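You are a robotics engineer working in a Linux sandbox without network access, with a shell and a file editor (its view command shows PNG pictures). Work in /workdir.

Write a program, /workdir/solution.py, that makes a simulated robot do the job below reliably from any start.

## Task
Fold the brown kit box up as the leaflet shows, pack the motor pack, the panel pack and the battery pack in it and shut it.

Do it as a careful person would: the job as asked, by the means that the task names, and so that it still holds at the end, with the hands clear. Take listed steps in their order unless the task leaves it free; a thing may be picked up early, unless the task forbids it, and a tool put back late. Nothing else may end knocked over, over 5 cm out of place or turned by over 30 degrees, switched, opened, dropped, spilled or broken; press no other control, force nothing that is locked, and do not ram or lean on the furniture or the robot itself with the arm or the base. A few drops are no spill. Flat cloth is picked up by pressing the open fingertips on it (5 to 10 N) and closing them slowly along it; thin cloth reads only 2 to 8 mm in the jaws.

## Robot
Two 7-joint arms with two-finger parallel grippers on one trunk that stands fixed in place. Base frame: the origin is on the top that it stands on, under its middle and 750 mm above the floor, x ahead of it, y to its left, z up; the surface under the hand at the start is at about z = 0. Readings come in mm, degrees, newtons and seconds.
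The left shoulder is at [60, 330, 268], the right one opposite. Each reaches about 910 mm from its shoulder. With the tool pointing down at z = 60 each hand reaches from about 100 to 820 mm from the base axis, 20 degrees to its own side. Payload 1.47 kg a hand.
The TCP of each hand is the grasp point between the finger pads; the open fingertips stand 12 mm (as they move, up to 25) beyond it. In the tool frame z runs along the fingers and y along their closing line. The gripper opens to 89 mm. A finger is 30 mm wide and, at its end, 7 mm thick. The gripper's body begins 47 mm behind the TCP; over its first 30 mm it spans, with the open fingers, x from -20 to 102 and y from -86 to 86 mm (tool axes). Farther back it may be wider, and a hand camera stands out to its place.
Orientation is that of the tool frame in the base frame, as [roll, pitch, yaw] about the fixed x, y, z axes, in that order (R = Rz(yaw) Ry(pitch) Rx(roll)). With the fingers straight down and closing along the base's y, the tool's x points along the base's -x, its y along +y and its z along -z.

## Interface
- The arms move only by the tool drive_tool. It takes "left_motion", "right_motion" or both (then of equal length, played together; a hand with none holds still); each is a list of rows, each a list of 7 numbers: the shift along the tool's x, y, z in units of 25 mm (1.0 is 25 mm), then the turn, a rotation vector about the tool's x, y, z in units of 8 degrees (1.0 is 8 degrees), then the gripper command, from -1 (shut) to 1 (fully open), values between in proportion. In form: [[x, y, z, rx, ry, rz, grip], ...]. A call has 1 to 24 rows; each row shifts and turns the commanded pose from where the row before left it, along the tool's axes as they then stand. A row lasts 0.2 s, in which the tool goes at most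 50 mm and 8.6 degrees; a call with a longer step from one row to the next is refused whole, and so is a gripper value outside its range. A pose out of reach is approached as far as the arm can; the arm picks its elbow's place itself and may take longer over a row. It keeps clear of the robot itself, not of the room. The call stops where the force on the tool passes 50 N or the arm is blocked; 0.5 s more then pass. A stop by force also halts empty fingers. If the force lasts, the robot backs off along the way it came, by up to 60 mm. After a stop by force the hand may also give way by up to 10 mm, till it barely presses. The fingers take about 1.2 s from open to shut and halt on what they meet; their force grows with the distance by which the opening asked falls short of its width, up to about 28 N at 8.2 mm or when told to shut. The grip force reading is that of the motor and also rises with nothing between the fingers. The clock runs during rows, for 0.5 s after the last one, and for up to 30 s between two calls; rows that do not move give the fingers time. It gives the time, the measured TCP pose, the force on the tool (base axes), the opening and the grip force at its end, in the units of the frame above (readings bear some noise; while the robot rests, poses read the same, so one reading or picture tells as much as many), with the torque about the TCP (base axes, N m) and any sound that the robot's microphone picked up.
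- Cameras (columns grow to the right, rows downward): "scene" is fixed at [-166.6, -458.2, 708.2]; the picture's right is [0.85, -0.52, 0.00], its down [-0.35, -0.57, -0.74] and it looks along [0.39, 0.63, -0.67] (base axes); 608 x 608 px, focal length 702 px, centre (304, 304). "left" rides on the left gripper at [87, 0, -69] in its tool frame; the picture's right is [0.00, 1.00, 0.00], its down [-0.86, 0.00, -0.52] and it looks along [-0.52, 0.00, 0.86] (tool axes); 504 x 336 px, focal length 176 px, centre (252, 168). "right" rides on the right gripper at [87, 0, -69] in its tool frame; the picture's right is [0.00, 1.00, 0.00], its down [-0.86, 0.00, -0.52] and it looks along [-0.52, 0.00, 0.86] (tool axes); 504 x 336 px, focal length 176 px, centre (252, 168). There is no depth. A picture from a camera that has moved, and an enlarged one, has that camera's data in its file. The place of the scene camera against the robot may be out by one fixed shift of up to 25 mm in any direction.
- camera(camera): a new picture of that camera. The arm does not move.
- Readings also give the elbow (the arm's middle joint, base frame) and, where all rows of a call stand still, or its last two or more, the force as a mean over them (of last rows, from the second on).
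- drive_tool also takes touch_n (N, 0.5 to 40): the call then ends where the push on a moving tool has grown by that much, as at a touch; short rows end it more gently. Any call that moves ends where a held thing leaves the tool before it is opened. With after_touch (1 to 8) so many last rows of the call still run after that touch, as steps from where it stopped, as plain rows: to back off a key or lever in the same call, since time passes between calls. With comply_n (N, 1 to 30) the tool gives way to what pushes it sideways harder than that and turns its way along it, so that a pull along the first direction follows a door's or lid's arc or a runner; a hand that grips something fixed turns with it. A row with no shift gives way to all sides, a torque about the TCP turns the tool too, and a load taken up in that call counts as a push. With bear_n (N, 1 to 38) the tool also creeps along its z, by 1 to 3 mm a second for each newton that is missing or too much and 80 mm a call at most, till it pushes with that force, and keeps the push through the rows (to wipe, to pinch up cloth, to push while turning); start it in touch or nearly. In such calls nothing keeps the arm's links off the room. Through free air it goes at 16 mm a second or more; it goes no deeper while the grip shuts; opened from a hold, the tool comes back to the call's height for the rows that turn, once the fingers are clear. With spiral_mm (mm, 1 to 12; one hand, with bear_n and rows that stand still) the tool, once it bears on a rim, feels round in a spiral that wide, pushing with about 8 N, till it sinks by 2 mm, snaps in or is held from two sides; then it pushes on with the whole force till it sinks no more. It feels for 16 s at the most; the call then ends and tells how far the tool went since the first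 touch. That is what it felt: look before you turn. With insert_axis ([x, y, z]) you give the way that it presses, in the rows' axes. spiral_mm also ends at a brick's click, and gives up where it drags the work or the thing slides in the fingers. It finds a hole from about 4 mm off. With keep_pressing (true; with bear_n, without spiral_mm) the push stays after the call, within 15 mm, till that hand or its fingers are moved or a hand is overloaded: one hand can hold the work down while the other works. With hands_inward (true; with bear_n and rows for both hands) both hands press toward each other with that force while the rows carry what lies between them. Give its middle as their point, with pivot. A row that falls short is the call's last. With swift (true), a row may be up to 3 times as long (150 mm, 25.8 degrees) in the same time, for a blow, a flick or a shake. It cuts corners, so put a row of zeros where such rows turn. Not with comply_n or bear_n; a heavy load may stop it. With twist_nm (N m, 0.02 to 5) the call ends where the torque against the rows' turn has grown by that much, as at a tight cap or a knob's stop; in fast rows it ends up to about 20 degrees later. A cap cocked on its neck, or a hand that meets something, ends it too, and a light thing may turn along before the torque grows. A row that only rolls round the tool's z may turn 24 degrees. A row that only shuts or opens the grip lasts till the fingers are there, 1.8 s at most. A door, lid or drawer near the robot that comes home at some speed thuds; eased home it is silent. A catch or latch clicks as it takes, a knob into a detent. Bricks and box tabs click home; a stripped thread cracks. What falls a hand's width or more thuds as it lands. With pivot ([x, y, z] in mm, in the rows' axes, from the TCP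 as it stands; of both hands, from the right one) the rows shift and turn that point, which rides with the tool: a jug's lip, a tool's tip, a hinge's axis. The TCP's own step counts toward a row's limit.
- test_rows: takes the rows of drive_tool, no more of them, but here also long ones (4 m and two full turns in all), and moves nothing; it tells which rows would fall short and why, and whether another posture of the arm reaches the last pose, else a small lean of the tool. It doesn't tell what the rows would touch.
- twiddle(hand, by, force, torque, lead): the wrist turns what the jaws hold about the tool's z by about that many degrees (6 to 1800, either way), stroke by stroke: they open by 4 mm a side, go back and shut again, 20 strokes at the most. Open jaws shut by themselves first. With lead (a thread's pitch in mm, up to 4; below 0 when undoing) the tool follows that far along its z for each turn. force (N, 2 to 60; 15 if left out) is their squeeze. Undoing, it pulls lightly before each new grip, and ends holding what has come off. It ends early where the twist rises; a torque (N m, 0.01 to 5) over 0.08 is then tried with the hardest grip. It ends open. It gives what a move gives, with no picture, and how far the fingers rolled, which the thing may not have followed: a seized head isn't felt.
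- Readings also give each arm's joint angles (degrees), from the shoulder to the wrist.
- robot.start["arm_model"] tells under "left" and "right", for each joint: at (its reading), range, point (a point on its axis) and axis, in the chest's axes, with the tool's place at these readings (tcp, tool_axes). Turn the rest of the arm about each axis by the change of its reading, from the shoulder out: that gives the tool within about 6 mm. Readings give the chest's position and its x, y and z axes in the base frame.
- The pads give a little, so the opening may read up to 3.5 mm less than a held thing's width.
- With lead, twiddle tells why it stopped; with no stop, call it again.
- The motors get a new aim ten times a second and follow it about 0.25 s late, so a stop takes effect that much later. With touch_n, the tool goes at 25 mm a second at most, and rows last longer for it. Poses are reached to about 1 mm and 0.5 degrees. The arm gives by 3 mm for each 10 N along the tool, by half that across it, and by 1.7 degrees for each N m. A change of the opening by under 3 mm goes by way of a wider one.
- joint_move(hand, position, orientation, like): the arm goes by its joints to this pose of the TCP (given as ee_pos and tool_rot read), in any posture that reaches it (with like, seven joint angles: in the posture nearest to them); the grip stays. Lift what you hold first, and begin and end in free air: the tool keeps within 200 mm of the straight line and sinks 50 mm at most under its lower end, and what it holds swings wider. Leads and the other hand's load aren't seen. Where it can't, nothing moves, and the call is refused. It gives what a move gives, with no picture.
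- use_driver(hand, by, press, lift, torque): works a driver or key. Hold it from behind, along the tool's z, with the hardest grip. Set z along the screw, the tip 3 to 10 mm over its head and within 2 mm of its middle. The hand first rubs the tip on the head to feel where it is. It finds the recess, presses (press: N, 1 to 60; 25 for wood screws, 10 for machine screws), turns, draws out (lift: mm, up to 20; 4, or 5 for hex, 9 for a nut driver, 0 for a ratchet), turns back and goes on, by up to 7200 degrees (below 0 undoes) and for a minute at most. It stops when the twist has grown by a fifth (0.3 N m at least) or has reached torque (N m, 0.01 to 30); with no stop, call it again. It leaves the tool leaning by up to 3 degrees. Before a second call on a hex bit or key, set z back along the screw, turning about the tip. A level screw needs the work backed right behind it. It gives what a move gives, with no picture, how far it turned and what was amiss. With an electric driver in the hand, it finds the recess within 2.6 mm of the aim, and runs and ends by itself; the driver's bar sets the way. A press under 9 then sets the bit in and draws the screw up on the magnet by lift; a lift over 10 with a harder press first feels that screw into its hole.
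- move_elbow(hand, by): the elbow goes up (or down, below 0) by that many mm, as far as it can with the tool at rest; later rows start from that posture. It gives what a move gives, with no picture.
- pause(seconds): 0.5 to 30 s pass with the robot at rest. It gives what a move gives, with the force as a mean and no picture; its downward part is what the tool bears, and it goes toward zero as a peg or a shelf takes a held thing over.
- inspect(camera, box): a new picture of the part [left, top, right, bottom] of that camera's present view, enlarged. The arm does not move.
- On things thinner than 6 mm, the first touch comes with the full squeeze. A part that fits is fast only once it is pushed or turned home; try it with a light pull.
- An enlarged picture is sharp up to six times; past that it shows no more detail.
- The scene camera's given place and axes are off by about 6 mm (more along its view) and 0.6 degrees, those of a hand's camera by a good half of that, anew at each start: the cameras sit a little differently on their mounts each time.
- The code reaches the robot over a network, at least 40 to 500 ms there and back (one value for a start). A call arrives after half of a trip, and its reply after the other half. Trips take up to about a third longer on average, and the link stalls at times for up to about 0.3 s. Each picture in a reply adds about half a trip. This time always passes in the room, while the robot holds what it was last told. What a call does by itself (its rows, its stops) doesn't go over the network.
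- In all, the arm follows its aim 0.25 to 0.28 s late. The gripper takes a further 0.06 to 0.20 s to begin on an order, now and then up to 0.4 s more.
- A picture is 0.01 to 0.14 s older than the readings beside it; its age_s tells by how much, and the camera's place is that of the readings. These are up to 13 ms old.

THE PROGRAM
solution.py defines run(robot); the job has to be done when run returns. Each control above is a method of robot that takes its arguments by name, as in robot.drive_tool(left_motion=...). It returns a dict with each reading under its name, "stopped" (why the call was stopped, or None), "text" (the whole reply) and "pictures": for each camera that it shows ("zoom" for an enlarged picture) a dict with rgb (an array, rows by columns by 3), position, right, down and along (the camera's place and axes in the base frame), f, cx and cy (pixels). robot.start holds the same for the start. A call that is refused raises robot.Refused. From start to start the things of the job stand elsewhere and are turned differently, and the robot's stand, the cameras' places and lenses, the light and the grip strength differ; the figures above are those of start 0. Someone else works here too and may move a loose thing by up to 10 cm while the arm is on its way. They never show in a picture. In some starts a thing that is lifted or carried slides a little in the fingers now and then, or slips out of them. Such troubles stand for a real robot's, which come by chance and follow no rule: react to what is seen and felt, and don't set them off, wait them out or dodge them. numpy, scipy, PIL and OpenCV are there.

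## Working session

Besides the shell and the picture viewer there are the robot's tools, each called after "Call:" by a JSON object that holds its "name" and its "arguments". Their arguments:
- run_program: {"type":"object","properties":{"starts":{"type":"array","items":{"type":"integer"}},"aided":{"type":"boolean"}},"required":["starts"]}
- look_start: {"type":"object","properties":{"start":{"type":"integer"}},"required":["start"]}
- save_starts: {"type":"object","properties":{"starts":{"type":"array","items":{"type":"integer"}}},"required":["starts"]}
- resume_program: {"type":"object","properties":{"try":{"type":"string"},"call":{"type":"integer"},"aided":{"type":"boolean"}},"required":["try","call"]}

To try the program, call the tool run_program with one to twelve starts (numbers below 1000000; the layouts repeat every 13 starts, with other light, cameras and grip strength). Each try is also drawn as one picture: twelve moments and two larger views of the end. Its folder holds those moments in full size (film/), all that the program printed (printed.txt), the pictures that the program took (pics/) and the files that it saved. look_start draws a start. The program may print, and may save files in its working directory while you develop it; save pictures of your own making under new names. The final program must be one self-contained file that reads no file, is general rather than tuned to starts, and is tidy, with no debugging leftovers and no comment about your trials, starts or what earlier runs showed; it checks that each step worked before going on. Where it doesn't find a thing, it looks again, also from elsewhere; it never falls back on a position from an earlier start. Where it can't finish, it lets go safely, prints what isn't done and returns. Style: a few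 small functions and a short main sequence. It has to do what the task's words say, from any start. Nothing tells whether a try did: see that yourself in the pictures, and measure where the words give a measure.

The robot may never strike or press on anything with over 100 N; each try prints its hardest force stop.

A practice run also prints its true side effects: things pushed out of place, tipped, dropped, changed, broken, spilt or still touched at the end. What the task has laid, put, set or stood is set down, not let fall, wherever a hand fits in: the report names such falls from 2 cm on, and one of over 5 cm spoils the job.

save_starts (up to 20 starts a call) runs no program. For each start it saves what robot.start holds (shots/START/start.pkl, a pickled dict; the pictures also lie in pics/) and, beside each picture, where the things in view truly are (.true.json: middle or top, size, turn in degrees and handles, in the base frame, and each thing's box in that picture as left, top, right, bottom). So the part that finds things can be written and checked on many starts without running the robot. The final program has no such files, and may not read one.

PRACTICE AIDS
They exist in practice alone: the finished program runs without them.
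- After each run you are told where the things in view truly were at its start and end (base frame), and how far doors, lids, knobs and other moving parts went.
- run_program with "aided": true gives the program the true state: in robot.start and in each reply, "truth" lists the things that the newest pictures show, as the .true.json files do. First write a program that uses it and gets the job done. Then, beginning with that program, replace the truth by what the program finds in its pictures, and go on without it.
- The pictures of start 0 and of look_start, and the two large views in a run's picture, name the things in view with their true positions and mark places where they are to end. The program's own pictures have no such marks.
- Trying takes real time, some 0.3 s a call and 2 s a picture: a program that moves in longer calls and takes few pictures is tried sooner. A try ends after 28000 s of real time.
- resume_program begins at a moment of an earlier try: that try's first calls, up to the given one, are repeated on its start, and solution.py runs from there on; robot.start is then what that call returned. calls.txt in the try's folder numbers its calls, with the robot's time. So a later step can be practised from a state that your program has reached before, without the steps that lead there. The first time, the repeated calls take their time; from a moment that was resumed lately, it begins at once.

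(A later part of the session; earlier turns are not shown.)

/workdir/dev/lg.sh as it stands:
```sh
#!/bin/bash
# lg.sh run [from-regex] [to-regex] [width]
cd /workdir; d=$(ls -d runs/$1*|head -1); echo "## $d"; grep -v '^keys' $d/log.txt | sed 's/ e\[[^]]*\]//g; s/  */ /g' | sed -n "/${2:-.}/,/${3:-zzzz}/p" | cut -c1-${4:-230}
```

Call:
{"name": "run_program", "arguments": {"starts": [0,4,6,7,10,12], "aided": true}}

```text
start 0: the program ran to its end; ended at 912 s after 506 calls; force stops 2, the hardest at 52 N; side effects: pack board was pushed out of place; picture: runs/057_start0/film.png
truly, at the start (base frame, mm): brown kit box middle [163.0, 152.0, 2.0], turned 0.0 degrees; motor pack middle [318.0, -121.0, 22.0], turned 127.0 degrees; brown kit box inside top [163.0, 154.0, 3.0], turned 0.0 degrees; panel pack middle [252.0, -162.0, 17.0], turned 118.0 degrees; box leaflet middle [420.0, 187.0, 133.0], turned -88.0 degrees; pack board middle [252.0, -162.0, 4.0], turned 122.0 degrees; brown kit box right front ear middle [284.0, 56.0, 2.0], turned to -0.0 degrees (shut 90.0, open 0.0); brown kit box right side middle [284.0, 153.0, 2.0], turned to 0.0 degrees (shut 90.0, open 0.0); brown kit box right back ear middle [283.0, 248.0, 2.0], turned to 0.0 degrees (shut 90.0, open 0.0); brown kit box inner wall middle [164.0, 2.0, 2.0], turned to 0.0 degrees (shut 90.0, open 0.0); brown kit box wall top middle [164.0, 29.0, 2.0], turned to -0.0 degrees (shut 90.0, open 0.0); brown kit box right lid wing middle [272.0, 342.0, 2.0], turned to 0.0 degrees (shut 90.0, open 0.0); brown kit box front wall middle [164.0, 57.0, 2.0], turned to -0.0 degrees (shut 90.0, open 0.0)
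truly, at the end (base frame, mm): brown kit box middle [171.0, -83.0, 2.0], turned -8.0 degrees; panel pack middle [218.0, -101.0, 12.0], turned -9.0 degrees; battery pack middle [137.0, -53.0, 13.0], turned -8.0 degrees; brown kit box lid flap middle [186.0, 16.0, 180.0], turned to 41.7 degrees (shut 90.0, open 0.0); brown kit box lid middle [187.0, 26.0, 99.0], turned to 48.2 degrees (shut 90.0, open 0.0); brown kit box left lid wing middle [95.0, 22.0, 102.0], turned to 93.1 degrees (shut 90.0, open 0.0); brown kit box right lid wing middle [277.0, -5.0, 102.0], turned to 86.0 degrees (shut 90.0, open 0.0); brown kit box back wall middle [184.0, 6.0, 17.0], turned to 39.8 degrees (shut 90.0, open 0.0); brown kit box left back ear middle [112.0, -6.0, 25.0], turned to 91.5 degrees (shut 90.0, open 0.0); brown kit box right back ear middle [250.0, -28.0, 26.0], turned to 93.4 degrees (shut 90.0, open 0.0); brown kit box left side middle [76.0, -69.0, 26.0], turned to 90.7 degrees (shut 90.0, open 0.0); brown kit box right side middle [267.0, -98.0, 26.0], turned to 89.0 degrees (shut 90.0, open 0.0); brown kit box wall top middle [161.0, -151.0, 50.0], turned to 87.3 degrees (shut 90.0, open 0.0); brown kit box inner wall middle [161.0, -147.0, 26.0], turned to 91.9 degrees (shut 90.0, open 0.0); box leaflet middle [429.0, 187.0, 133.0], turned -87.0 degrees; pack board middle [269.0, -237.0, 4.0], turned 113.0 degrees
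truly, parts that move: brown kit box right front ear turns from 90 (shut) to 0 (open) degrees: -0 at the start, -24.8 to 146.1 on the way, 89.6 at the end; brown kit box right side turns from 90 (shut) to 0 (open) degrees: 0 at the start, 0 to 146.3 on the way, 89 at the end; brown kit box right back ear turns from 90 (shut) to 0 (open) degrees: 0 at the start, -24.8 to 172 on the way, 93.4 at the end; brown kit box inner wall turns from 90 (shut) to 0 (open) degrees: 0 at the start, 0 to 108.8 on the way, 91.9 at the end; brown kit box wall top turns from 90 (shut) to 0 (open) degrees: -0 at the start, -0 to 88.5 on the way, 87.3 at the end; brown kit box right lid wing turns from 90 (shut) to 0 (open) degrees: 0 at the start, 0 to 172 on the way, 86 at the end; brown kit box front wall turns from 90 (shut) to 0 (open) degrees: -0 at the start, -0.2 to 90.6 on the way, 89.4 at the end; brown kit box lid turns from 90 (shut) to 0 (open) degrees: 0 at the start, -1.8 to 88 on the way, 48.2 at the end
far_wing: stopped in row 23 (left hand): the force on the tool passed its limit at 50 N (the readings are from after the stop); the commanded pose is now the measured one
shut_lid: stopped in row 3 (left hand): the force on the tool passed its limit at 52 N (the readings are from after the stop); the commanded pose is now the measured one
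Stopped: shut_lid did not work. Not done: shut lid

start 4: the program ran to its end; ended at 910 s after 546 calls; force stops 0; side effects: none; picture: runs/057_start4/film.png
truly, at the start (base frame, mm): brown kit box middle [152.0, -148.0, 2.0], turned -22.0 degrees; motor pack middle [215.0, -491.0, 22.0], turned 106.0 degrees; brown kit box inside top [153.0, -146.0, 3.0], turned -22.0 degrees; panel pack middle [138.0, -506.0, 17.0], turned 97.0 degrees; battery pack middle [62.0, -521.0, 18.0], turned 109.0 degrees; box leaflet middle [482.0, -148.0, 133.0], turned -84.0 degrees; yellow t-shirt middle [101.0, -923.0, 36.0]; brown kit box right lid wing middle [325.0, -13.0, 2.0], turned to 0.0 degrees (shut 90.0, open 0.0); pack board middle [138.0, -506.0, 4.0], turned 101.0 degrees; blue tray middle [195.0, -935.0, 20.0], turned -90.0 degrees; brown kit box right back ear middle [300.0, -104.0, 2.0], turned to 0.0 degrees (shut 90.0, open 0.0); brown kit box lid flap middle [254.0, 105.0, 2.0], turned to 0.0 degrees (shut 90.0, open 0.0); brown kit box lid middle [222.0, 25.0, 2.0], turned to 0.0 degrees (shut 90.0, open 0.0); brown kit box right side middle [264.0, -193.0, 2.0], turned to 0.0 degrees (shut 90.0, open 0.0); brown kit box back wall middle [188.0, -59.0, 2.0], turned to -0.0 degrees (shut 90.0, open 0.0)
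truly, at the end (base frame, mm): brown kit box middle [151.0, -131.0, 2.0], turned -11.0 degrees; motor pack middle [104.0, -162.0, 17.0], turned 170.0 degrees; brown kit box inside top [151.0, -129.0, 3.0], turned -11.0 degrees; panel pack middle [184.0, -157.0, 12.0], turned 177.0 degrees; battery pack middle [117.0, -101.0, 13.0], turned 167.0 degrees; brown kit box lid flap middle [180.0, 19.0, 164.0], turned to 41.4 degrees (shut 90.0, open 0.0); brown kit box lid middle [177.0, 5.0, 84.0], turned to 46.7 degrees (shut 90.0, open 0.0); brown kit box left lid wing middle [85.0, 7.0, 92.0], turned to 92.7 degrees (shut 90.0, open 0.0); brown kit box right lid wing middle [266.0, -29.0, 92.0], turned to 86.7 degrees (shut 90.0, open 0.0); brown kit box back wall middle [169.0, -39.0, 11.0], turned to 23.7 degrees (shut 90.0, open 0.0); brown kit box left back ear middle [96.0, -51.0, 25.0], turned to 91.3 degrees (shut 90.0, open 0.0); brown kit box right back ear middle [232.0, -77.0, 26.0], turned to 90.5 degrees (shut 90.0, open 0.0); brown kit box left side middle [57.0, -112.0, 26.0], turned to 91.4 degrees (shut 90.0, open 0.0); brown kit box right side middle [246.0, -149.0, 26.0], turned to 89.1 degrees (shut 90.0, open 0.0); brown kit box wall top middle [138.0, -198.0, 50.0], turned to 88.0 degrees (shut 90.0, open 0.0); brown kit box inner wall middle [138.0, -194.0, 26.0], turned to 91.1 degrees (shut 90.0, open 0.0)
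truly, parts that move: brown kit box right lid wing turns from 90 (shut) to 0 (open) degrees: 0 at the start, 0 to 172 on the way, 86.7 at the end; brown kit box right back ear turns from 90 (shut) to 0 (open) degrees: 0 at the start, -24.9 to 172 on the way, 90.5 at the end; brown kit box lid flap turns from 90 (shut) to 0 (open) degrees: 0 at the start, 0 to 127.9 on the way, 41.4 at the end; brown kit box lid turns from 90 (shut) to 0 (open) degrees: 0 at the start, -1.1 to 88.1 on the way, 46.7 at the end; brown kit box right side turns from 90 (shut) to 0 (open) degrees: 0 at the start, 0 to 146.3 on the way, 89.1 at the end; brown kit box back wall turns from 90 (shut) to 0 (open) degrees: -0 at the start, -0.2 to 90.6 on the way, 23.7 at the end; brown kit box right front ear turns from 90 (shut) to 0 (open) degrees: -0 at the start, -24.9 to 148.5 on the way, 89.6 at the end; brown kit box wall top turns from 90 (shut) to 0 (open) degrees: -0 at the start, -0 to 90 on the way, 88 at the end
Stopped: shut_lid did not work. Not done: shut lid

start 6: the program ran to its end; ended at 1069 s after 589 calls; force stops 2, the hardest at 55 N; side effects: none; picture: runs/057_start6/film.png
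truly, at the start (base frame, mm): brown kit box middle [120.0, 182.0, 2.0], turned 175.0 degrees; motor pack middle [173.0, 520.0, 22.0], turned 51.0 degrees; brown kit box inside top [120.0, 181.0, 3.0], turned 175.0 degrees; panel pack middle [117.0, 574.0, 17.0], turned 42.0 degrees; battery pack middle [62.0, 629.0, 18.0], turned 54.0 degrees; pack board middle [117.0, 574.0, 4.0], turned 46.0 degrees; yellow t-shirt middle [149.0, 973.0, 36.0]; blue tray middle [55.0, 985.0, 20.0], turned 90.0 degrees; brown kit box left back ear middle [233.0, 78.0, 2.0], turned to 0.0 degrees (shut 90.0, open 0.0); brown kit box left lid wing middle [215.0, -15.0, 2.0], turned to 0.0 degrees (shut 90.0, open 0.0); brown kit box left side middle [241.0, 172.0, 2.0], turned to 0.0 degrees (shut 90.0, open 0.0)
truly, at the end (base frame, mm): brown kit box middle [157.0, 114.0, 2.0], turned -165.0 degrees; motor pack middle [107.0, 137.0, 17.0], turned 16.0 degrees; brown kit box inside top [158.0, 112.0, 3.0], turned -165.0 degrees; panel pack middle [186.0, 141.0, 12.0], turned 11.0 degrees; battery pack middle [120.0, 88.0, 13.0], turned 13.0 degrees; brown kit box left side middle [250.0, 139.0, 26.0], turned to 90.1 degrees (shut 90.0, open 0.0); brown kit box wall top middle [139.0, 180.0, 50.0], turned to 85.9 degrees (shut 90.0, open 0.0); brown kit box left lid wing middle [274.0, 25.0, 91.0], turned to 97.2 degrees (shut 90.0, open 0.0); brown kit box inner wall middle [140.0, 176.0, 26.0], turned to 93.2 degrees (shut 90.0, open 0.0); brown kit box front wall middle [138.0, 183.0, 26.0], turned to 89.4 degrees (shut 90.0, open 0.0); brown kit box left back ear middle [242.0, 68.0, 25.0], turned to 93.7 degrees (shut 90.0, open 0.0); brown kit box lid flap middle [194.0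, -20.0, 165.0], turned to 44.7 degrees (shut 90.0, open 0.0); brown kit box lid middle [192.0, -14.0, 83.0], turned to 54.9 degrees (shut 90.0, open 0.0); brown kit box back wall middle [182.0, 23.0, 10.0], turned to 20.9 degrees (shut 90.0, open 0.0); brown kit box right side middle [64.0, 89.0, 26.0], turned to 89.1 degrees (shut 90.0, open 0.0); brown kit box right back ear middle [107.0, 31.0, 26.0], turned to 92.7 degrees (shut 90.0, open 0.0)
truly, parts that move: brown kit box left back ear turns from 90 (shut) to 0 (open) degrees: 0 at the start, -23.3 to 172 on the way, 93.7 at the end; brown kit box left lid wing turns from 90 (shut) to 0 (open) degrees: 0 at the start, 0 to 172 on the way, 97.2 at the end; brown kit box left side turns from 90 (shut) to 0 (open) degrees: 0 at the start, 0 to 145.6 on the way, 90.1 at the end; brown kit box left front ear turns from 90 (shut) to 0 (open) degrees: -0 at the start, -23.4 to 149.2 on the way, 89.6 at the end; brown kit box inner wall turns from 90 (shut) to 0 (open) degrees: 0 at the start, 0 to 109.2 on the way, 93.2 at the end; brown kit box wall top turns from 90 (shut) to 0 (open) degrees: -0 at the start, -0 to 87.2 on the way, 85.9 at the end; brown kit box front wall turns from 90 (shut) to 0 (open) degrees: -0 at the start, -0.2 to 90.6 on the way, 89.4 at the end; brown kit box right front ear turns from 90 (shut) to 0 (open) degrees: -0 at the start, -28 to 147.6 on the way, 89.6 at the end
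far_side: a pose was out of reach
back_ears: stopped in row 21 (right hand): the force on the tool passed its limit at 50 N (the readings are from after the stop); the commanded pose is now the measured one
shut_lid: stopped in row 6 (right hand): the force on the tool passed its limit at 55 N (the readings are from after the stop); the commanded pose is now the measured one
carry: a pose was out of reach
carry: a pose was out of reach
carry: a pose was out of reach
Stopped: a pose was out of reach. Not done: shut lid

start 7: the program ran to its end; ended at 843 s after 531 calls; force stops 1, the hardest at 58 N; side effects: pack board was pushed out of place; picture: runs/057_start7/film.png
truly, at the start (base frame, mm): brown kit box middle [70.0, -152.0, 2.0], turned -177.0 degrees; motor pack middle [216.0, 192.0, 22.0], turned 105.0 degrees; brown kit box inside top [70.0, -153.0, 3.0], turned -177.0 degrees; panel pack middle [139.0, 178.0, 17.0], turned 96.0 degrees; battery pack middle [62.0, 164.0, 18.0], turned 108.0 degrees; brown kit box left front ear middle [185.0, -47.0, 2.0], turned to -0.0 degrees (shut 90.0, open 0.0); brown kit box left side middle [191.0, -145.0, 2.0], turned to 0.0 degrees (shut 90.0, open 0.0)
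truly, at the end (base frame, mm): brown kit box middle [142.0, 120.0, 2.0], turned -161.0 degrees; motor pack middle [94.0, 137.0, 17.0], turned -161.0 degrees; brown kit box inside top [142.0, 118.0, 3.0], turned -161.0 degrees; panel pack middle [169.0, 147.0, 12.0], turned -167.0 degrees; battery pack middle [112.0, 83.0, 13.0], turned -161.0 degrees; brown kit box lid flap middle [189.0, -14.0, 157.0], turned to 70.9 degrees (shut 90.0, open 0.0); brown kit box lid middle [187.0, -10.0, 82.0], turned to 51.3 degrees (shut 90.0, open 0.0); brown kit box right lid wing middle [96.0, -25.0, 90.0], turned to 92.8 degrees (shut 90.0, open 0.0); brown kit box left lid wing middle [269.0, 36.0, 90.0], turned to 88.1 degrees (shut 90.0, open 0.0); brown kit box back wall middle [173.0, 31.0, 10.0], turned to 20.4 degrees (shut 90.0, open 0.0); brown kit box left back ear middle [230.0, 80.0, 26.0], turned to 93.4 degrees (shut 90.0, open 0.0); brown kit box right side middle [51.0, 88.0, 26.0], turned to 91.5 degrees (shut 90.0, open 0.0); brown kit box left side middle [233.0, 152.0, 26.0], turned to 88.8 degrees (shut 90.0, open 0.0); brown kit box wall top middle [119.0, 185.0, 50.0], turned to 81.6 degrees (shut 90.0, open 0.0); brown kit box inner wall middle [120.0, 181.0, 27.0], turned to 97.5 degrees (shut 90.0, open 0.0); brown kit box front wall middle [118.0, 188.0, 26.0], turned to 89.5 degrees (shut 90.0, open 0.0)
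truly, parts that move: brown kit box left front ear turns from 90 (shut) to 0 (open) degrees: -0 at the start, -22.3 to 147.3 on the way, 89.6 at the end; brown kit box left side turns from 90 (shut) to 0 (open) degrees: 0 at the start, 0 to 145.3 on the way, 88.8 at the end; brown kit box left lid wing turns from 90 (shut) to 0 (open) degrees: 0 at the start, 0 to 172 on the way, 88.1 at the end; brown kit box left back ear turns from 90 (shut) to 0 (open) degrees: 0 at the start, -22.3 to 172 on the way, 93.4 at the end; brown kit box lid turns from 90 (shut) to 0 (open) degrees: 0 at the start, -1.1 to 93.4 on the way, 51.3 at the end; brown kit box lid flap turns from 90 (shut) to 0 (open) degrees: 0 at the start, 0 to 133.3 on the way, 70.9 at the end; brown kit box back wall turns from 90 (shut) to 0 (open) degrees: -0 at the start, -1 to 90.6 on the way, 20.4 at the end; brown kit box front wall turns from 90 (shut) to 0 (open) degrees: -0 at the start, -0.2 to 90.7 on the way, 89.5 at the end
shut_lid: stopped in row 6 (right hand): the force on the tool passed its limit at 58 N (the readings are from after the stop); the commanded pose is now the measured one
Stopped: shut_lid did not work. Not done: shut lid

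start 10: the program ran to its end; ended at 879 s after 517 calls; force stops 1, the hardest at 56 N; side effects: pack board was pushed out of place; picture: runs/057_start10/film.png
truly, at the start (base frame, mm): brown kit box middle [73.0, -180.0, 2.0], turned -172.0 degrees; motor pack middle [155.0, 72.0, 22.0], turned -1.0 degrees; brown kit box inside top [73.0, -182.0, 3.0], turned -172.0 degrees; panel pack middle [163.0, 150.0, 17.0], turned -10.0 degrees; battery pack middle [171.0, 228.0, 18.0], turned 2.0 degrees; brown kit box left back ear middle [206.0, -257.0, 2.0], turned to 0.0 degrees (shut 90.0, open 0.0); brown kit box left lid wing middle [209.0, -352.0, 2.0], turned to 0.0 degrees (shut 90.0, open 0.0); brown kit box left side middle [192.0, -163.0, 2.0], turned to 0.0 degrees (shut 90.0, open 0.0); pack board middle [163.0, 150.0, 4.0], turned -6.0 degrees; brown kit box left front ear middle [178.0, -66.0, 2.0], turned to -0.0 degrees (shut 90.0, open 0.0); brown kit box back wall middle [87.0, -275.0, 2.0], turned to -0.0 degrees (shut 90.0, open 0.0); brown kit box lid middle [100.0, -365.0, 2.0], turned to 0.0 degrees (shut 90.0, open 0.0)
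truly, at the end (base frame, mm): brown kit box middle [169.0, 120.0, 2.0], turned -172.0 degrees; motor pack middle [123.0, 153.0, 17.0], turned 9.0 degrees; brown kit box inside top [169.0, 119.0, 3.0], turned -172.0 degrees; panel pack middle [199.0, 147.0, 12.0], turned 3.0 degrees; battery pack middle [131.0, 92.0, 13.0], turned 6.0 degrees; brown kit box lid flap middle [188.0, -24.0, 163.0], turned to 44.5 degrees (shut 90.0, open 0.0); brown kit box lid middle [187.0, -14.0, 82.0], turned to 52.8 degrees (shut 90.0, open 0.0); brown kit box right lid wing middle [95.0, -10.0, 90.0], turned to 93.3 degrees (shut 90.0, open 0.0); brown kit box left lid wing middle [277.0, 15.0, 90.0], turned to 87.2 degrees (shut 90.0, open 0.0); brown kit box back wall middle [181.0, 27.0, 10.0], turned to 20.6 degrees (shut 90.0, open 0.0); brown kit box right back ear middle [109.0, 46.0, 25.0], turned to 94.7 degrees (shut 90.0, open 0.0); brown kit box left back ear middle [247.0, 63.0, 26.0], turned to 92.4 degrees (shut 90.0, open 0.0); brown kit box right side middle [74.0, 107.0, 26.0], turned to 91.4 degrees (shut 90.0, open 0.0); brown kit box left side middle [265.0, 133.0, 26.0], turned to 89.0 degrees (shut 90.0, open 0.0); brown kit box wall top middle [160.0, 188.0, 50.0], turned to 86.7 degrees (shut 90.0, open 0.0); brown kit box inner wall middle [160.0, 184.0, 26.0], turned to 92.4 degrees (shut 90.0, open 0.0)
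truly, parts that move: brown kit box left back ear turns from 90 (shut) to 0 (open) degrees: 0 at the start, -24.8 to 172 on the way, 92.4 at the end; brown kit box left lid wing turns from 90 (shut) to 0 (open) degrees: 0 at the start, 0 to 172 on the way, 87.2 at the end; brown kit box left side turns from 90 (shut) to 0 (open) degrees: 0 at the start, 0 to 146.3 on the way, 89 at the end; brown kit box left front ear turns from 90 (shut) to 0 (open) degrees: -0 at the start, -24.8 to 148 on the way, 89.6 at the end; brown kit box back wall turns from 90 (shut) to 0 (open) degrees: -0 at the start, -1.1 to 90.6 on the way, 20.6 at the end; brown kit box lid turns from 90 (shut) to 0 (open) degrees: 0 at the start, -0.4 to 95.7 on the way, 52.8 at the end; brown kit box lid flap turns from 90 (shut) to 0 (open) degrees: 0 at the start, 0 to 125.7 on the way, 44.5 at the end; brown kit box front wall turns from 90 (shut) to 0 (open) degrees: -0 at the start, -0.1 to 90.6 on the way, 89.4 at the end
shut_lid: stopped in row 6 (right hand): the force on the tool passed its limit at 56 N (the readings are from after the stop); the commanded pose is now the measured one
Stopped: shut_lid did not work. Not done: shut lid

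start 12: the program ran to its end; ended at 217 s after 135 calls; force stops 2, the hardest at 50 N; side effects: none; picture: runs/057_start12/film.png
truly, at the start (base frame, mm): brown kit box middle [99.0, -163.0, 2.0], turned 20.0 degrees; motor pack middle [378.0, -578.0, 22.0], turned 66.0 degrees; brown kit box inside top [99.0, -161.0, 3.0], turned 20.0 degrees; panel pack middle [310.0, -540.0, 17.0], turned 57.0 degrees; battery pack middle [242.0, -502.0, 18.0], turned 69.0 degrees; box leaflet middle [438.0, -115.0, 133.0], turned -75.0 degrees; brown kit box right side middle [212.0, -121.0, 2.0], turned to 0.0 degrees (shut 90.0, open 0.0); brown kit box right back ear middle [179.0, -32.0, 2.0], turned to 0.0 degrees (shut 90.0, open 0.0); brown kit box right front ear middle [246.0, -213.0, 2.0], turned to -0.0 degrees (shut 90.0, open 0.0); yellow t-shirt middle [101.0, -1023.0, 36.0]; brown kit box right lid wing middle [137.0, 53.0, 2.0], turned to 0.0 degrees (shut 90.0, open 0.0); pack board middle [310.0, -540.0, 4.0], turned 61.0 degrees; brown kit box back wall middle [66.0, -73.0, 2.0], turned to -0.0 degrees (shut 90.0, open 0.0); blue tray middle [195.0, -1035.0, 20.0], turned -90.0 degrees; brown kit box front wall middle [132.0, -253.0, 2.0], turned to -0.0 degrees (shut 90.0, open 0.0); brown kit box wall top middle [142.0, -278.0, 2.0], turned to -0.0 degrees (shut 90.0, open 0.0)
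truly, at the end (base frame, mm): brown kit box middle [112.0, 133.0, 2.0], turned 29.0 degrees; motor pack middle [378.0, -578.0, 22.0], turned 66.0 degrees; brown kit box inside top [111.0, 134.0, 3.0], turned 29.0 degrees; panel pack middle [310.0, -540.0, 17.0], turned 57.0 degrees; battery pack middle [242.0, -502.0, 18.0], turned 69.0 degrees; brown kit box right front ear middle [218.0, 107.0, 35.0], turned to 78.0 degrees (shut 90.0, open 0.0); brown kit box front wall middle [159.0, 49.0, 2.0], turned to 0.0 degrees (shut 90.0, open 0.0); brown kit box wall top middle [172.0, 25.0, 2.0], turned to -0.0 degrees (shut 90.0, open 0.0); brown kit box inner wall middle [186.0, 2.0, 2.0], turned to -0.0 degrees (shut 90.0, open 0.0); brown kit box right side middle [205.0, 185.0, 24.0], turned to 67.5 degrees (shut 90.0, open 0.0); brown kit box left front ear middle [55.0, -11.0, 2.0], turned to 0.2 degrees (shut 90.0, open 0.0); brown kit box left side middle [7.0, 74.0, 2.0], turned to 0.4 degrees (shut 90.0, open 0.0); brown kit box back wall middle [65.0, 216.0, 2.0], turned to -0.0 degrees (shut 90.0, open 0.0); brown kit box right back ear middle [160.0, 269.0, 23.0], turned to -5.5 degrees (shut 90.0, open 0.0); brown kit box left back ear middle [-39.0, 157.0, 2.0], turned to 0.3 degrees (shut 90.0, open 0.0); brown kit box lid middle [21.0, 295.0, 2.0], turned to 0.0 degrees (shut 90.0, open 0.0)
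truly, parts that move: brown kit box right side turns from 90 (shut) to 0 (open) degrees: 0 at the start, 0 to 144.9 on the way, 67.5 at the end; brown kit box right back ear turns from 90 (shut) to 0 (open) degrees: 0 at the start, -21.4 to 0.3 on the way, -5.5 at the end; brown kit box right front ear turns from 90 (shut) to 0 (open) degrees: -0 at the start, -21.5 to 151 on the way, 78 at the end; brown kit box right lid wing turns from 90 (shut) to 0 (open) degrees: 0 at the start, 0 to 0.1 on the way, 0.1 at the end; brown kit box back wall turns from 90 (shut) to 0 (open) degrees: -0 at the start, -0 to 0.1 on the way, -0 at the end; brown kit box front wall turns from 90 (shut) to 0 (open) degrees: -0 at the start, -0 to 0.3 on the way, 0 at the end; brown kit box wall top turns from 90 (shut) to 0 (open) degrees: -0 at the start, -0 to -0 on the way, -0 at the end; brown kit box inner wall turns from 90 (shut) to 0 (open) degrees: -0 at the start, -0 to -0 on the way, -0 at the end
drag_blank: stopped in row 5 (right hand): the force on the tool passed its limit at 50 N (the readings are from after the stop); the commanded pose is now the measured one
drag_blank: stopped in row 4 (right hand): the force on the tool passed its limit at 50 N (the readings are from after the stop); the commanded pose is now the measured one
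far_side: a pose was out of reach
carry: a pose was out of reach
Stopped: a pose was out of reach. Not done: far side, near side, front wall, roll wall, back ears, clear the way, near wing, far wing, fold flap, back wall, pack box, shut lid
```

```bash
cd /workdir; for s in 0 4 6 7 10; do dev/lg.sh 057_start$s 'pack_box done' 'AGAIN' 170 | grep -v 'left the tool'; done
```

```text
## runs/057_start0
==== pack_box done, calls 413
state 737s bw=23 fbe=93 ffe=90 fs=90 fwg=97 flap=63 fw=89 iw=91 lid=14 nbe=91 nfe=90 ns=89 nwg=93 wt=88 box[0 0 2] 0
bring [-1.9 5. 0. ] -1.0
hold 748s F[-55.8 -75.9 74.3] F[-2 -2 11] o0 j[ 65 -23 19 174 43 14 42] box[0 0 2] 0
behind 752s N[ 52.5 205.7 97.7] F[-1 0 0] o80 j[ 62 -50 -46 170 -32 64 50] box[0 0 2] 0
upright 757s N[ 49.4 32.8 163.2] F[ 1 1 -1] o80 F[-55.6 -76. 74.3] F[-2 -1 13] o0 lid=31 box[0 0 2] 0
over 759s N[ 49.7 -23.1 151. ] F[0 1 0] o80 j[ 89 -22 -30 151 -11 42 69] F[-55.6 -76. 74.3] F[-2 -2 12] o0 j[ 65 -23 19 174 43 14 42] lid=35 box[0 0 2] 0
F gone 762s N[ 50. -22.9 151.5] F[0 0 1] o80 bw=91 box[1 0 2] 0
astride 764s N[ 49.9 -21.2 143.5] F[0 0 1] o55 flap=67 lid=46 box[ 1 -3 2] -2
143 70 766s N[ 50.2 -28. 135.2] F[-1 -1 2] o51 flap=80 lid=51 box[ 1 -3 2] -1
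147 85 767s N[ 49.7 -33.6 126. ] F[1 1 1] o46 flap=87 lid=56 box[0 0 2] 0
153 100 768s N[ 50.3 -40.8 114.7] F[ 0 -2 1] o42 lid=63 box[0 4 2] 1
159 114 770s N[ 51. -45.3 101.5] F[ 1 -1 1] o35 lid=71 box[-1 12 2] 1
163 114 772s N[ 50.1 -48.1 96.8] F[0 0 1] o36 flap=80 box[-1 13 2] 1
 ! 433 left hand out of reach, approached as far as the arm can: row 1 (row 1: the arm would meet the other arm; short by 4.0 mm and 2.0 degrees)
167 114 773s N[ 50.1 -48.1 96.8] F[0 0 1] o36 box[-1 13 2] 1
 ! 434 left hand out of reach, approached as far as the arm can: row 1 (row 1: the arm would meet the other arm; short by 4.0 mm and 0.0 degrees)
released 774s N[ 50.2 -48.2 95.8] F[ 0 -1 0] o41 flap=77 box[-1 13 2] 1
home 776s N[ 50.4 -51.3 77.4] F[-2 4 9] o58 j[ 93 -3 -32 150 2 28 60] flap=7 lid=88 box[-1 12 2] 0
AGAIN shut_lid
## runs/057_start4
==== pack_box done, calls 445
state 728s bw=34 fbe=90 ffe=90 fs=90 fwg=94 flap=65 fw=89 iw=90 nbe=92 nfe=90 ns=89 nwg=93 wt=89 box[0 0 2] 0
bring [2. 1. 0.] 0.0
hold 736s F[-54.1 -76.1 74.1] F[-2 -2 10] o0 j[ 52 -24 35 172 54 18 36] box[1 0 2] 0
behind 740s N[ 51.6 205.3 97.4] F[0 0 1] o80 j[ 62 -52 -47 170 -33 65 49] box[1 0 2] 0
upright 745s N[ 50.4 33.8 164.6] F[0 1 0] o80 F[-54. -75.8 74.1] F[-1 -2 10] o0 lid=7 box[1 0 2] 0
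over 747s N[ 49.8 -21.8 150.5] F[-1 1 2] o81 j[ 90 -23 -31 152 -13 42 69] F[-53.9 -75.8 74.1] F[-2 -1 9] o0 j[ 52 -24 35 172 54 18 36] lid=34 box[1 0 2] 0
F gone 750s N[ 49.9 -21.4 150.7] F[1 1 1] o80 bw=90 box[ 1 -1 2] 0
astride 752s N[ 49.9 -22.2 144. ] F[ 1 -1 2] o55 flap=76 lid=45 box[ 0 -7 2] -3
143 70 754s N[ 49.7 -27.1 136.5] F[ 0 -1 1] o52 flap=95 box[ 0 -9 2] -2
147 85 757s N[ 49.8 -33.6 127. ] F[-1 -1 2] o41 flap=100 lid=56 box[ 0 -5 1] 0
153 100 759s N[ 50. -39.5 114.2] F[ 0 -1 1] o42 flap=94 lid=64 box[0 2 2] 1
159 114 761s N[ 50.4 -46. 101.5] F[ 0 -1 1] o37 flap=88 lid=71 box[0 9 2] 0
163 114 764s N[ 49.9 -49.4 95.3] F[-2 1 5] o37 flap=82 lid=75 box[ 0 11 2] 0
 ! 466 left hand out of reach, approached as far as the arm can: row 1 (row 1: the arm would meet the other arm; short by 4.0 mm and 2.0 degrees)
167 114 765s N[ 49.9 -49.4 95.3] F[-2 2 5] o37 box[ 0 11 2] 0
released 767s N[ 50. -45.4 105. ] F[0 0 1] o56 flap=65 box[ 0 11 2] 0
home 769s N[ 50.7 -51.9 77. ] F[-3 6 14] o58 j[118 -6 -58 150 -4 28 65] flap=3 lid=88 box[ 0 11 2] 0
AGAIN shut_lid
## runs/057_start6
==== pack_box done, calls 497
state 885s bw=33 fbe=94 ffe=90 fs=90 fwg=97 flap=64 fw=89 iw=92 nbe=92 nfe=90 ns=89 nwg=94 wt=87 box[0 0 2] -0
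bring [-1. -1. 0.] 0.0
hold 897s F[-54.8 -76.1 74.2] F[ 0 0 10] o0 j[ 55 -23 32 172 53 16 37] box[0 0 2] -0
behind 900s N[ 51.5 205.4 97. ] F[0 0 0] o80 j[ 63 -52 -49 169 -34 66 49] box[0 0 2] -0
upright 905s N[ 51.2 33.6 164.2] F[0 1 0] o80 F[-54.8 -76.3 74.2] F[ 0 0 10] o0 lid=6 box[0 0 2] -0
over 907s N[ 49.8 -22.5 150.9] F[1 1 1] o80 j[ 92 -24 -34 152 -14 43 70] F[-54.8 -76.4 74.1] F[ 0 0 10] o0 j[ 55 -23 32 172 53 16 37] lid=34 box[0 0 2] -0
F gone 910s N[ 49.8 -22.3 151.1] F[0 0 2] o80 bw=91 box[ 0 -1 2] -0
astride 913s N[ 50.4 -22.6 142.5] F[0 0 2] o54 lid=47 box[ 0 -4 2] -2
143 70 914s N[ 50. -28.2 135.8] F[ 0 -1 2] o52 flap=78 lid=51 box[ 0 -3 2] -2
147 85 916s N[ 50.1 -32.8 126.8] F[0 0 1] o46 flap=85 lid=56 box[0 1 2] -0
153 100 917s N[ 49.5 -39.9 114.4] F[2 0 0] o41 flap=90 lid=63 box[-1 5 2] -0
159 114 921s N[ 50.5 -45.6 102.1] F[ 0 -2 0] o36 flap=83 lid=71 box[ 0 12 2] -0
163 114 923s N[ 49.6 -48.4 93.7] F[0 2 5] o36 flap=79 lid=74 box[-1 15 2] -0
 ! 520 right hand out of reach, approached as far as the arm can: row 1 (row 1: the arm would meet the other arm; short by 4.0 mm and 2.0 degrees)
167 114 924s N[ 49.6 -48.4 93.7] F[-1 0 4] o36 box[-1 15 2] -0
released 926s N[ 49.2 -46.1 103.6] F[0 1 1] o56 flap=65 box[-1 15 2] -0
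home 929s N[ 50.5 -51. 77.5] F[-2 5 12] o58 j[110 -5 -49 151 -3 28 63] flap=6 lid=88 box[ 0 15 2] -0
AGAIN shut_lid
## runs/057_start7
==== pack_box done, calls 429
state 669s bw=33 fbe=93 ffe=90 fs=90 fwg=91 flap=66 fw=89 iw=96 nbe=91 nfe=90 ns=89 nwg=93 wt=83 box[0 0 2] -0
bring [-1. 1. 0.] 0.0
hold 679s F[-55.2 -76.1 74.2] F[ 0 -2 12] o0 j[ 64 -22 21 173 43 13 44] box[0 0 2] -0
behind 682s N[ 52.7 204.5 96.1] F[1 0 1] o80 j[ 63 -51 -49 170 -34 65 50] box[0 0 2] -0
upright 687s N[ 48.7 32.8 165. ] F[0 2 1] o80 F[-55.3 -76.1 74.2] F[ 0 -1 11] o0 lid=6 box[1 0 2] -0
over 688s N[ 51.1 -21.9 151.2] F[0 1 0] o80 j[ 92 -24 -34 152 -14 43 69] F[-55.3 -76.1 74.2] F[ 0 -1 10] o0 j[ 64 -22 21 173 43 13 44] lid=34 box[1 0 2] -0
F gone 692s N[ 51. -21.7 151.3] F[0 1 2] o80 bw=91 box[ 1 -1 2] -0
astride 693s N[ 49.5 -22.1 143. ] F[-1 0 2] o55 lid=47 box[ 0 -4 2] -2
143 70 694s N[ 49.5 -28.3 136.3] F[-1 0 2] o51 flap=78 lid=51 box[ 0 -3 2] -2
147 85 696s N[ 50.6 -33. 126.2] F[1 0 1] o46 flap=88 lid=56 box[0 1 2] -0
153 100 697s N[ 49.8 -40.4 114.5] F[1 0 1] o42 lid=63 box[-1 4 2] 1
159 114 699s N[ 50.2 -45.2 102.2] F[1 0 1] o36 lid=70 box[ 0 11 2] -0
163 114 700s N[ 49.9 -47.7 96.4] F[0 0 5] o36 flap=85 box[-1 12 2] -0
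 ! 449 right hand out of reach, approached as far as the arm can: row 1 (row 1: the arm would meet the other arm; short by 4.0 mm and 2.0 degrees)
167 114 701s N[ 49.9 -47.7 96.3] F[ 0 -1 4] o36 box[-1 12 2] -0
released 703s N[ 50. -44. 105.8] F[1 0 0] o58 flap=66 lid=74 box[-1 12 2] -0
home 705s N[ 50. -52.4 78.3] F[-3 4 12] o58 j[ 93 -3 -32 150 2 28 60] flap=10 lid=88 box[-1 11 2] -1
AGAIN shut_lid
## runs/057_start10
==== pack_box done, calls 414
state 695s bw=25 fbe=92 ffe=90 fs=91 fwg=92 flap=63 fw=89 iw=92 lid=12 nbe=94 nfe=90 ns=89 nwg=94 wt=88 box[0 0 2] -0
bring [-5.1 2.9 0. ] -1.0
 ! 415 head pan, tilt: [-9.5, 68.8]
 ! 416 head pan, tilt: [-9.5, 68.8]
 ! 417 head pan, tilt: [-9.5, 68.8]
 ! 418 head pan, tilt: [-9.5, 68.8]
 ! 419 head pan, tilt: [-9.5, 68.8]
hold 704s F[-54.4 -75.7 74.1] F[-1 -1 10] o0 j[ 68 -22 14 174 37 13 48] box[0 1 2] -0
 ! 420 head pan, tilt: [-9.5, 68.8]
behind 708s N[ 53.7 204.7 96.2] F[ 1 0 -1] o79 j[ 65 -49 -50 168 -34 64 49] box[0 1 2] -0
 ! 421 head pan, tilt: [-9.5, 68.8]
upright 713s N[ 49.3 33.9 165.7] F[0 1 0] o79 F[-54.3 -75.7 74.1] F[ 0 -1 9] o0 lid=25 box[0 1 2] -0
 ! 422 head pan, tilt: [-9.5, 68.8]
over 715s N[ 49.6 -22.2 151.6] F[-1 1 2] o80 j[ 92 -23 -34 151 -13 43 67] F[-54.3 -75.7 74.1] F[ 0 -1 9] o0 j[ 68 -22 14 174 37 13 48] lid=34 box[0 1 2] -0
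 ! 423 head pan, tilt: [-9.5, 68.8]
 ! 424 head pan, tilt: [-9.5, 68.8]
F gone 718s N[ 49.9 -22. 151.5] F[1 2 1] o80 bw=91 box[0 1 2] -0
 ! 427 head pan, tilt: [-9.5, 68.8]
astride 720s N[ 49.4 -22.6 144.7] F[1 0 2] o55 flap=67 lid=46 box[ 2 -4 2] -2
 ! 428 head pan, tilt: [-9.5, 68.8]
143 70 722s N[ 48.9 -28. 136.3] F[-1 1 2] o52 flap=83 lid=49 box[ 2 -4 1] -2
 ! 429 head pan, tilt: [-9.5, 68.8]
147 85 723s N[ 49.1 -32.8 127.4] F[-1 0 2] o46 flap=87 lid=55 box[1 0 2] -0
 ! 430 head pan, tilt: [-9.5, 68.8]
 ! 431 head pan, tilt: [-9.5, 68.8]
153 100 726s N[ 49.5 -40.7 114. ] F[-1 0 1] o40 lid=64 box[1 6 2] -0
 ! 432 head pan, tilt: [-9.5, 68.8]
159 114 728s N[ 50.1 -45.2 102.1] F[0 0 0] o36 flap=84 lid=70 box[ 1 12 2] 1
 ! 433 head pan, tilt: [-9.5, 68.8]
163 114 729s N[ 50.1 -47.5 96.6] F[-1 -1 3] o36 lid=73 box[ 1 12 2] 1
 ! 434 right hand out of reach, approached as far as the arm can: row 1 (row 1: the arm would meet the other arm; short by 4.0 mm and 2.0 degrees)
 ! 434 head pan, tilt: [-9.5, 68.8]
167 114 730s N[ 50.1 -47.5 96.6] F[-1 -1 3] o36 box[ 1 12 2] 1
 ! 435 head pan, tilt: [-9.5, 68.8]
released 732s N[ 50.2 -44.7 105.4] F[0 0 2] o56 flap=64 box[ 1 12 2] -0
 ! 436 head pan, tilt: [-9.5, 68.8]
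home 734s N[ 50.1 -51. 78.7] F[-2 4 10] o57 j[ 94 -4 -33 150 2 28 58] flap=14 lid=87 box[ 1 12 2] -0
 ! 437 head pan, tilt: [-9.5, 68.8]
 ! 438 head pan, tilt: [-9.5, 68.8]
 ! 439 head pan, tilt: [-9.5, 68.8]
 ! 440 head pan, tilt: [-9.5, 68.8]
 ! 441 head pan, tilt: [-9.5, 68.8]
AGAIN shut_lid
```

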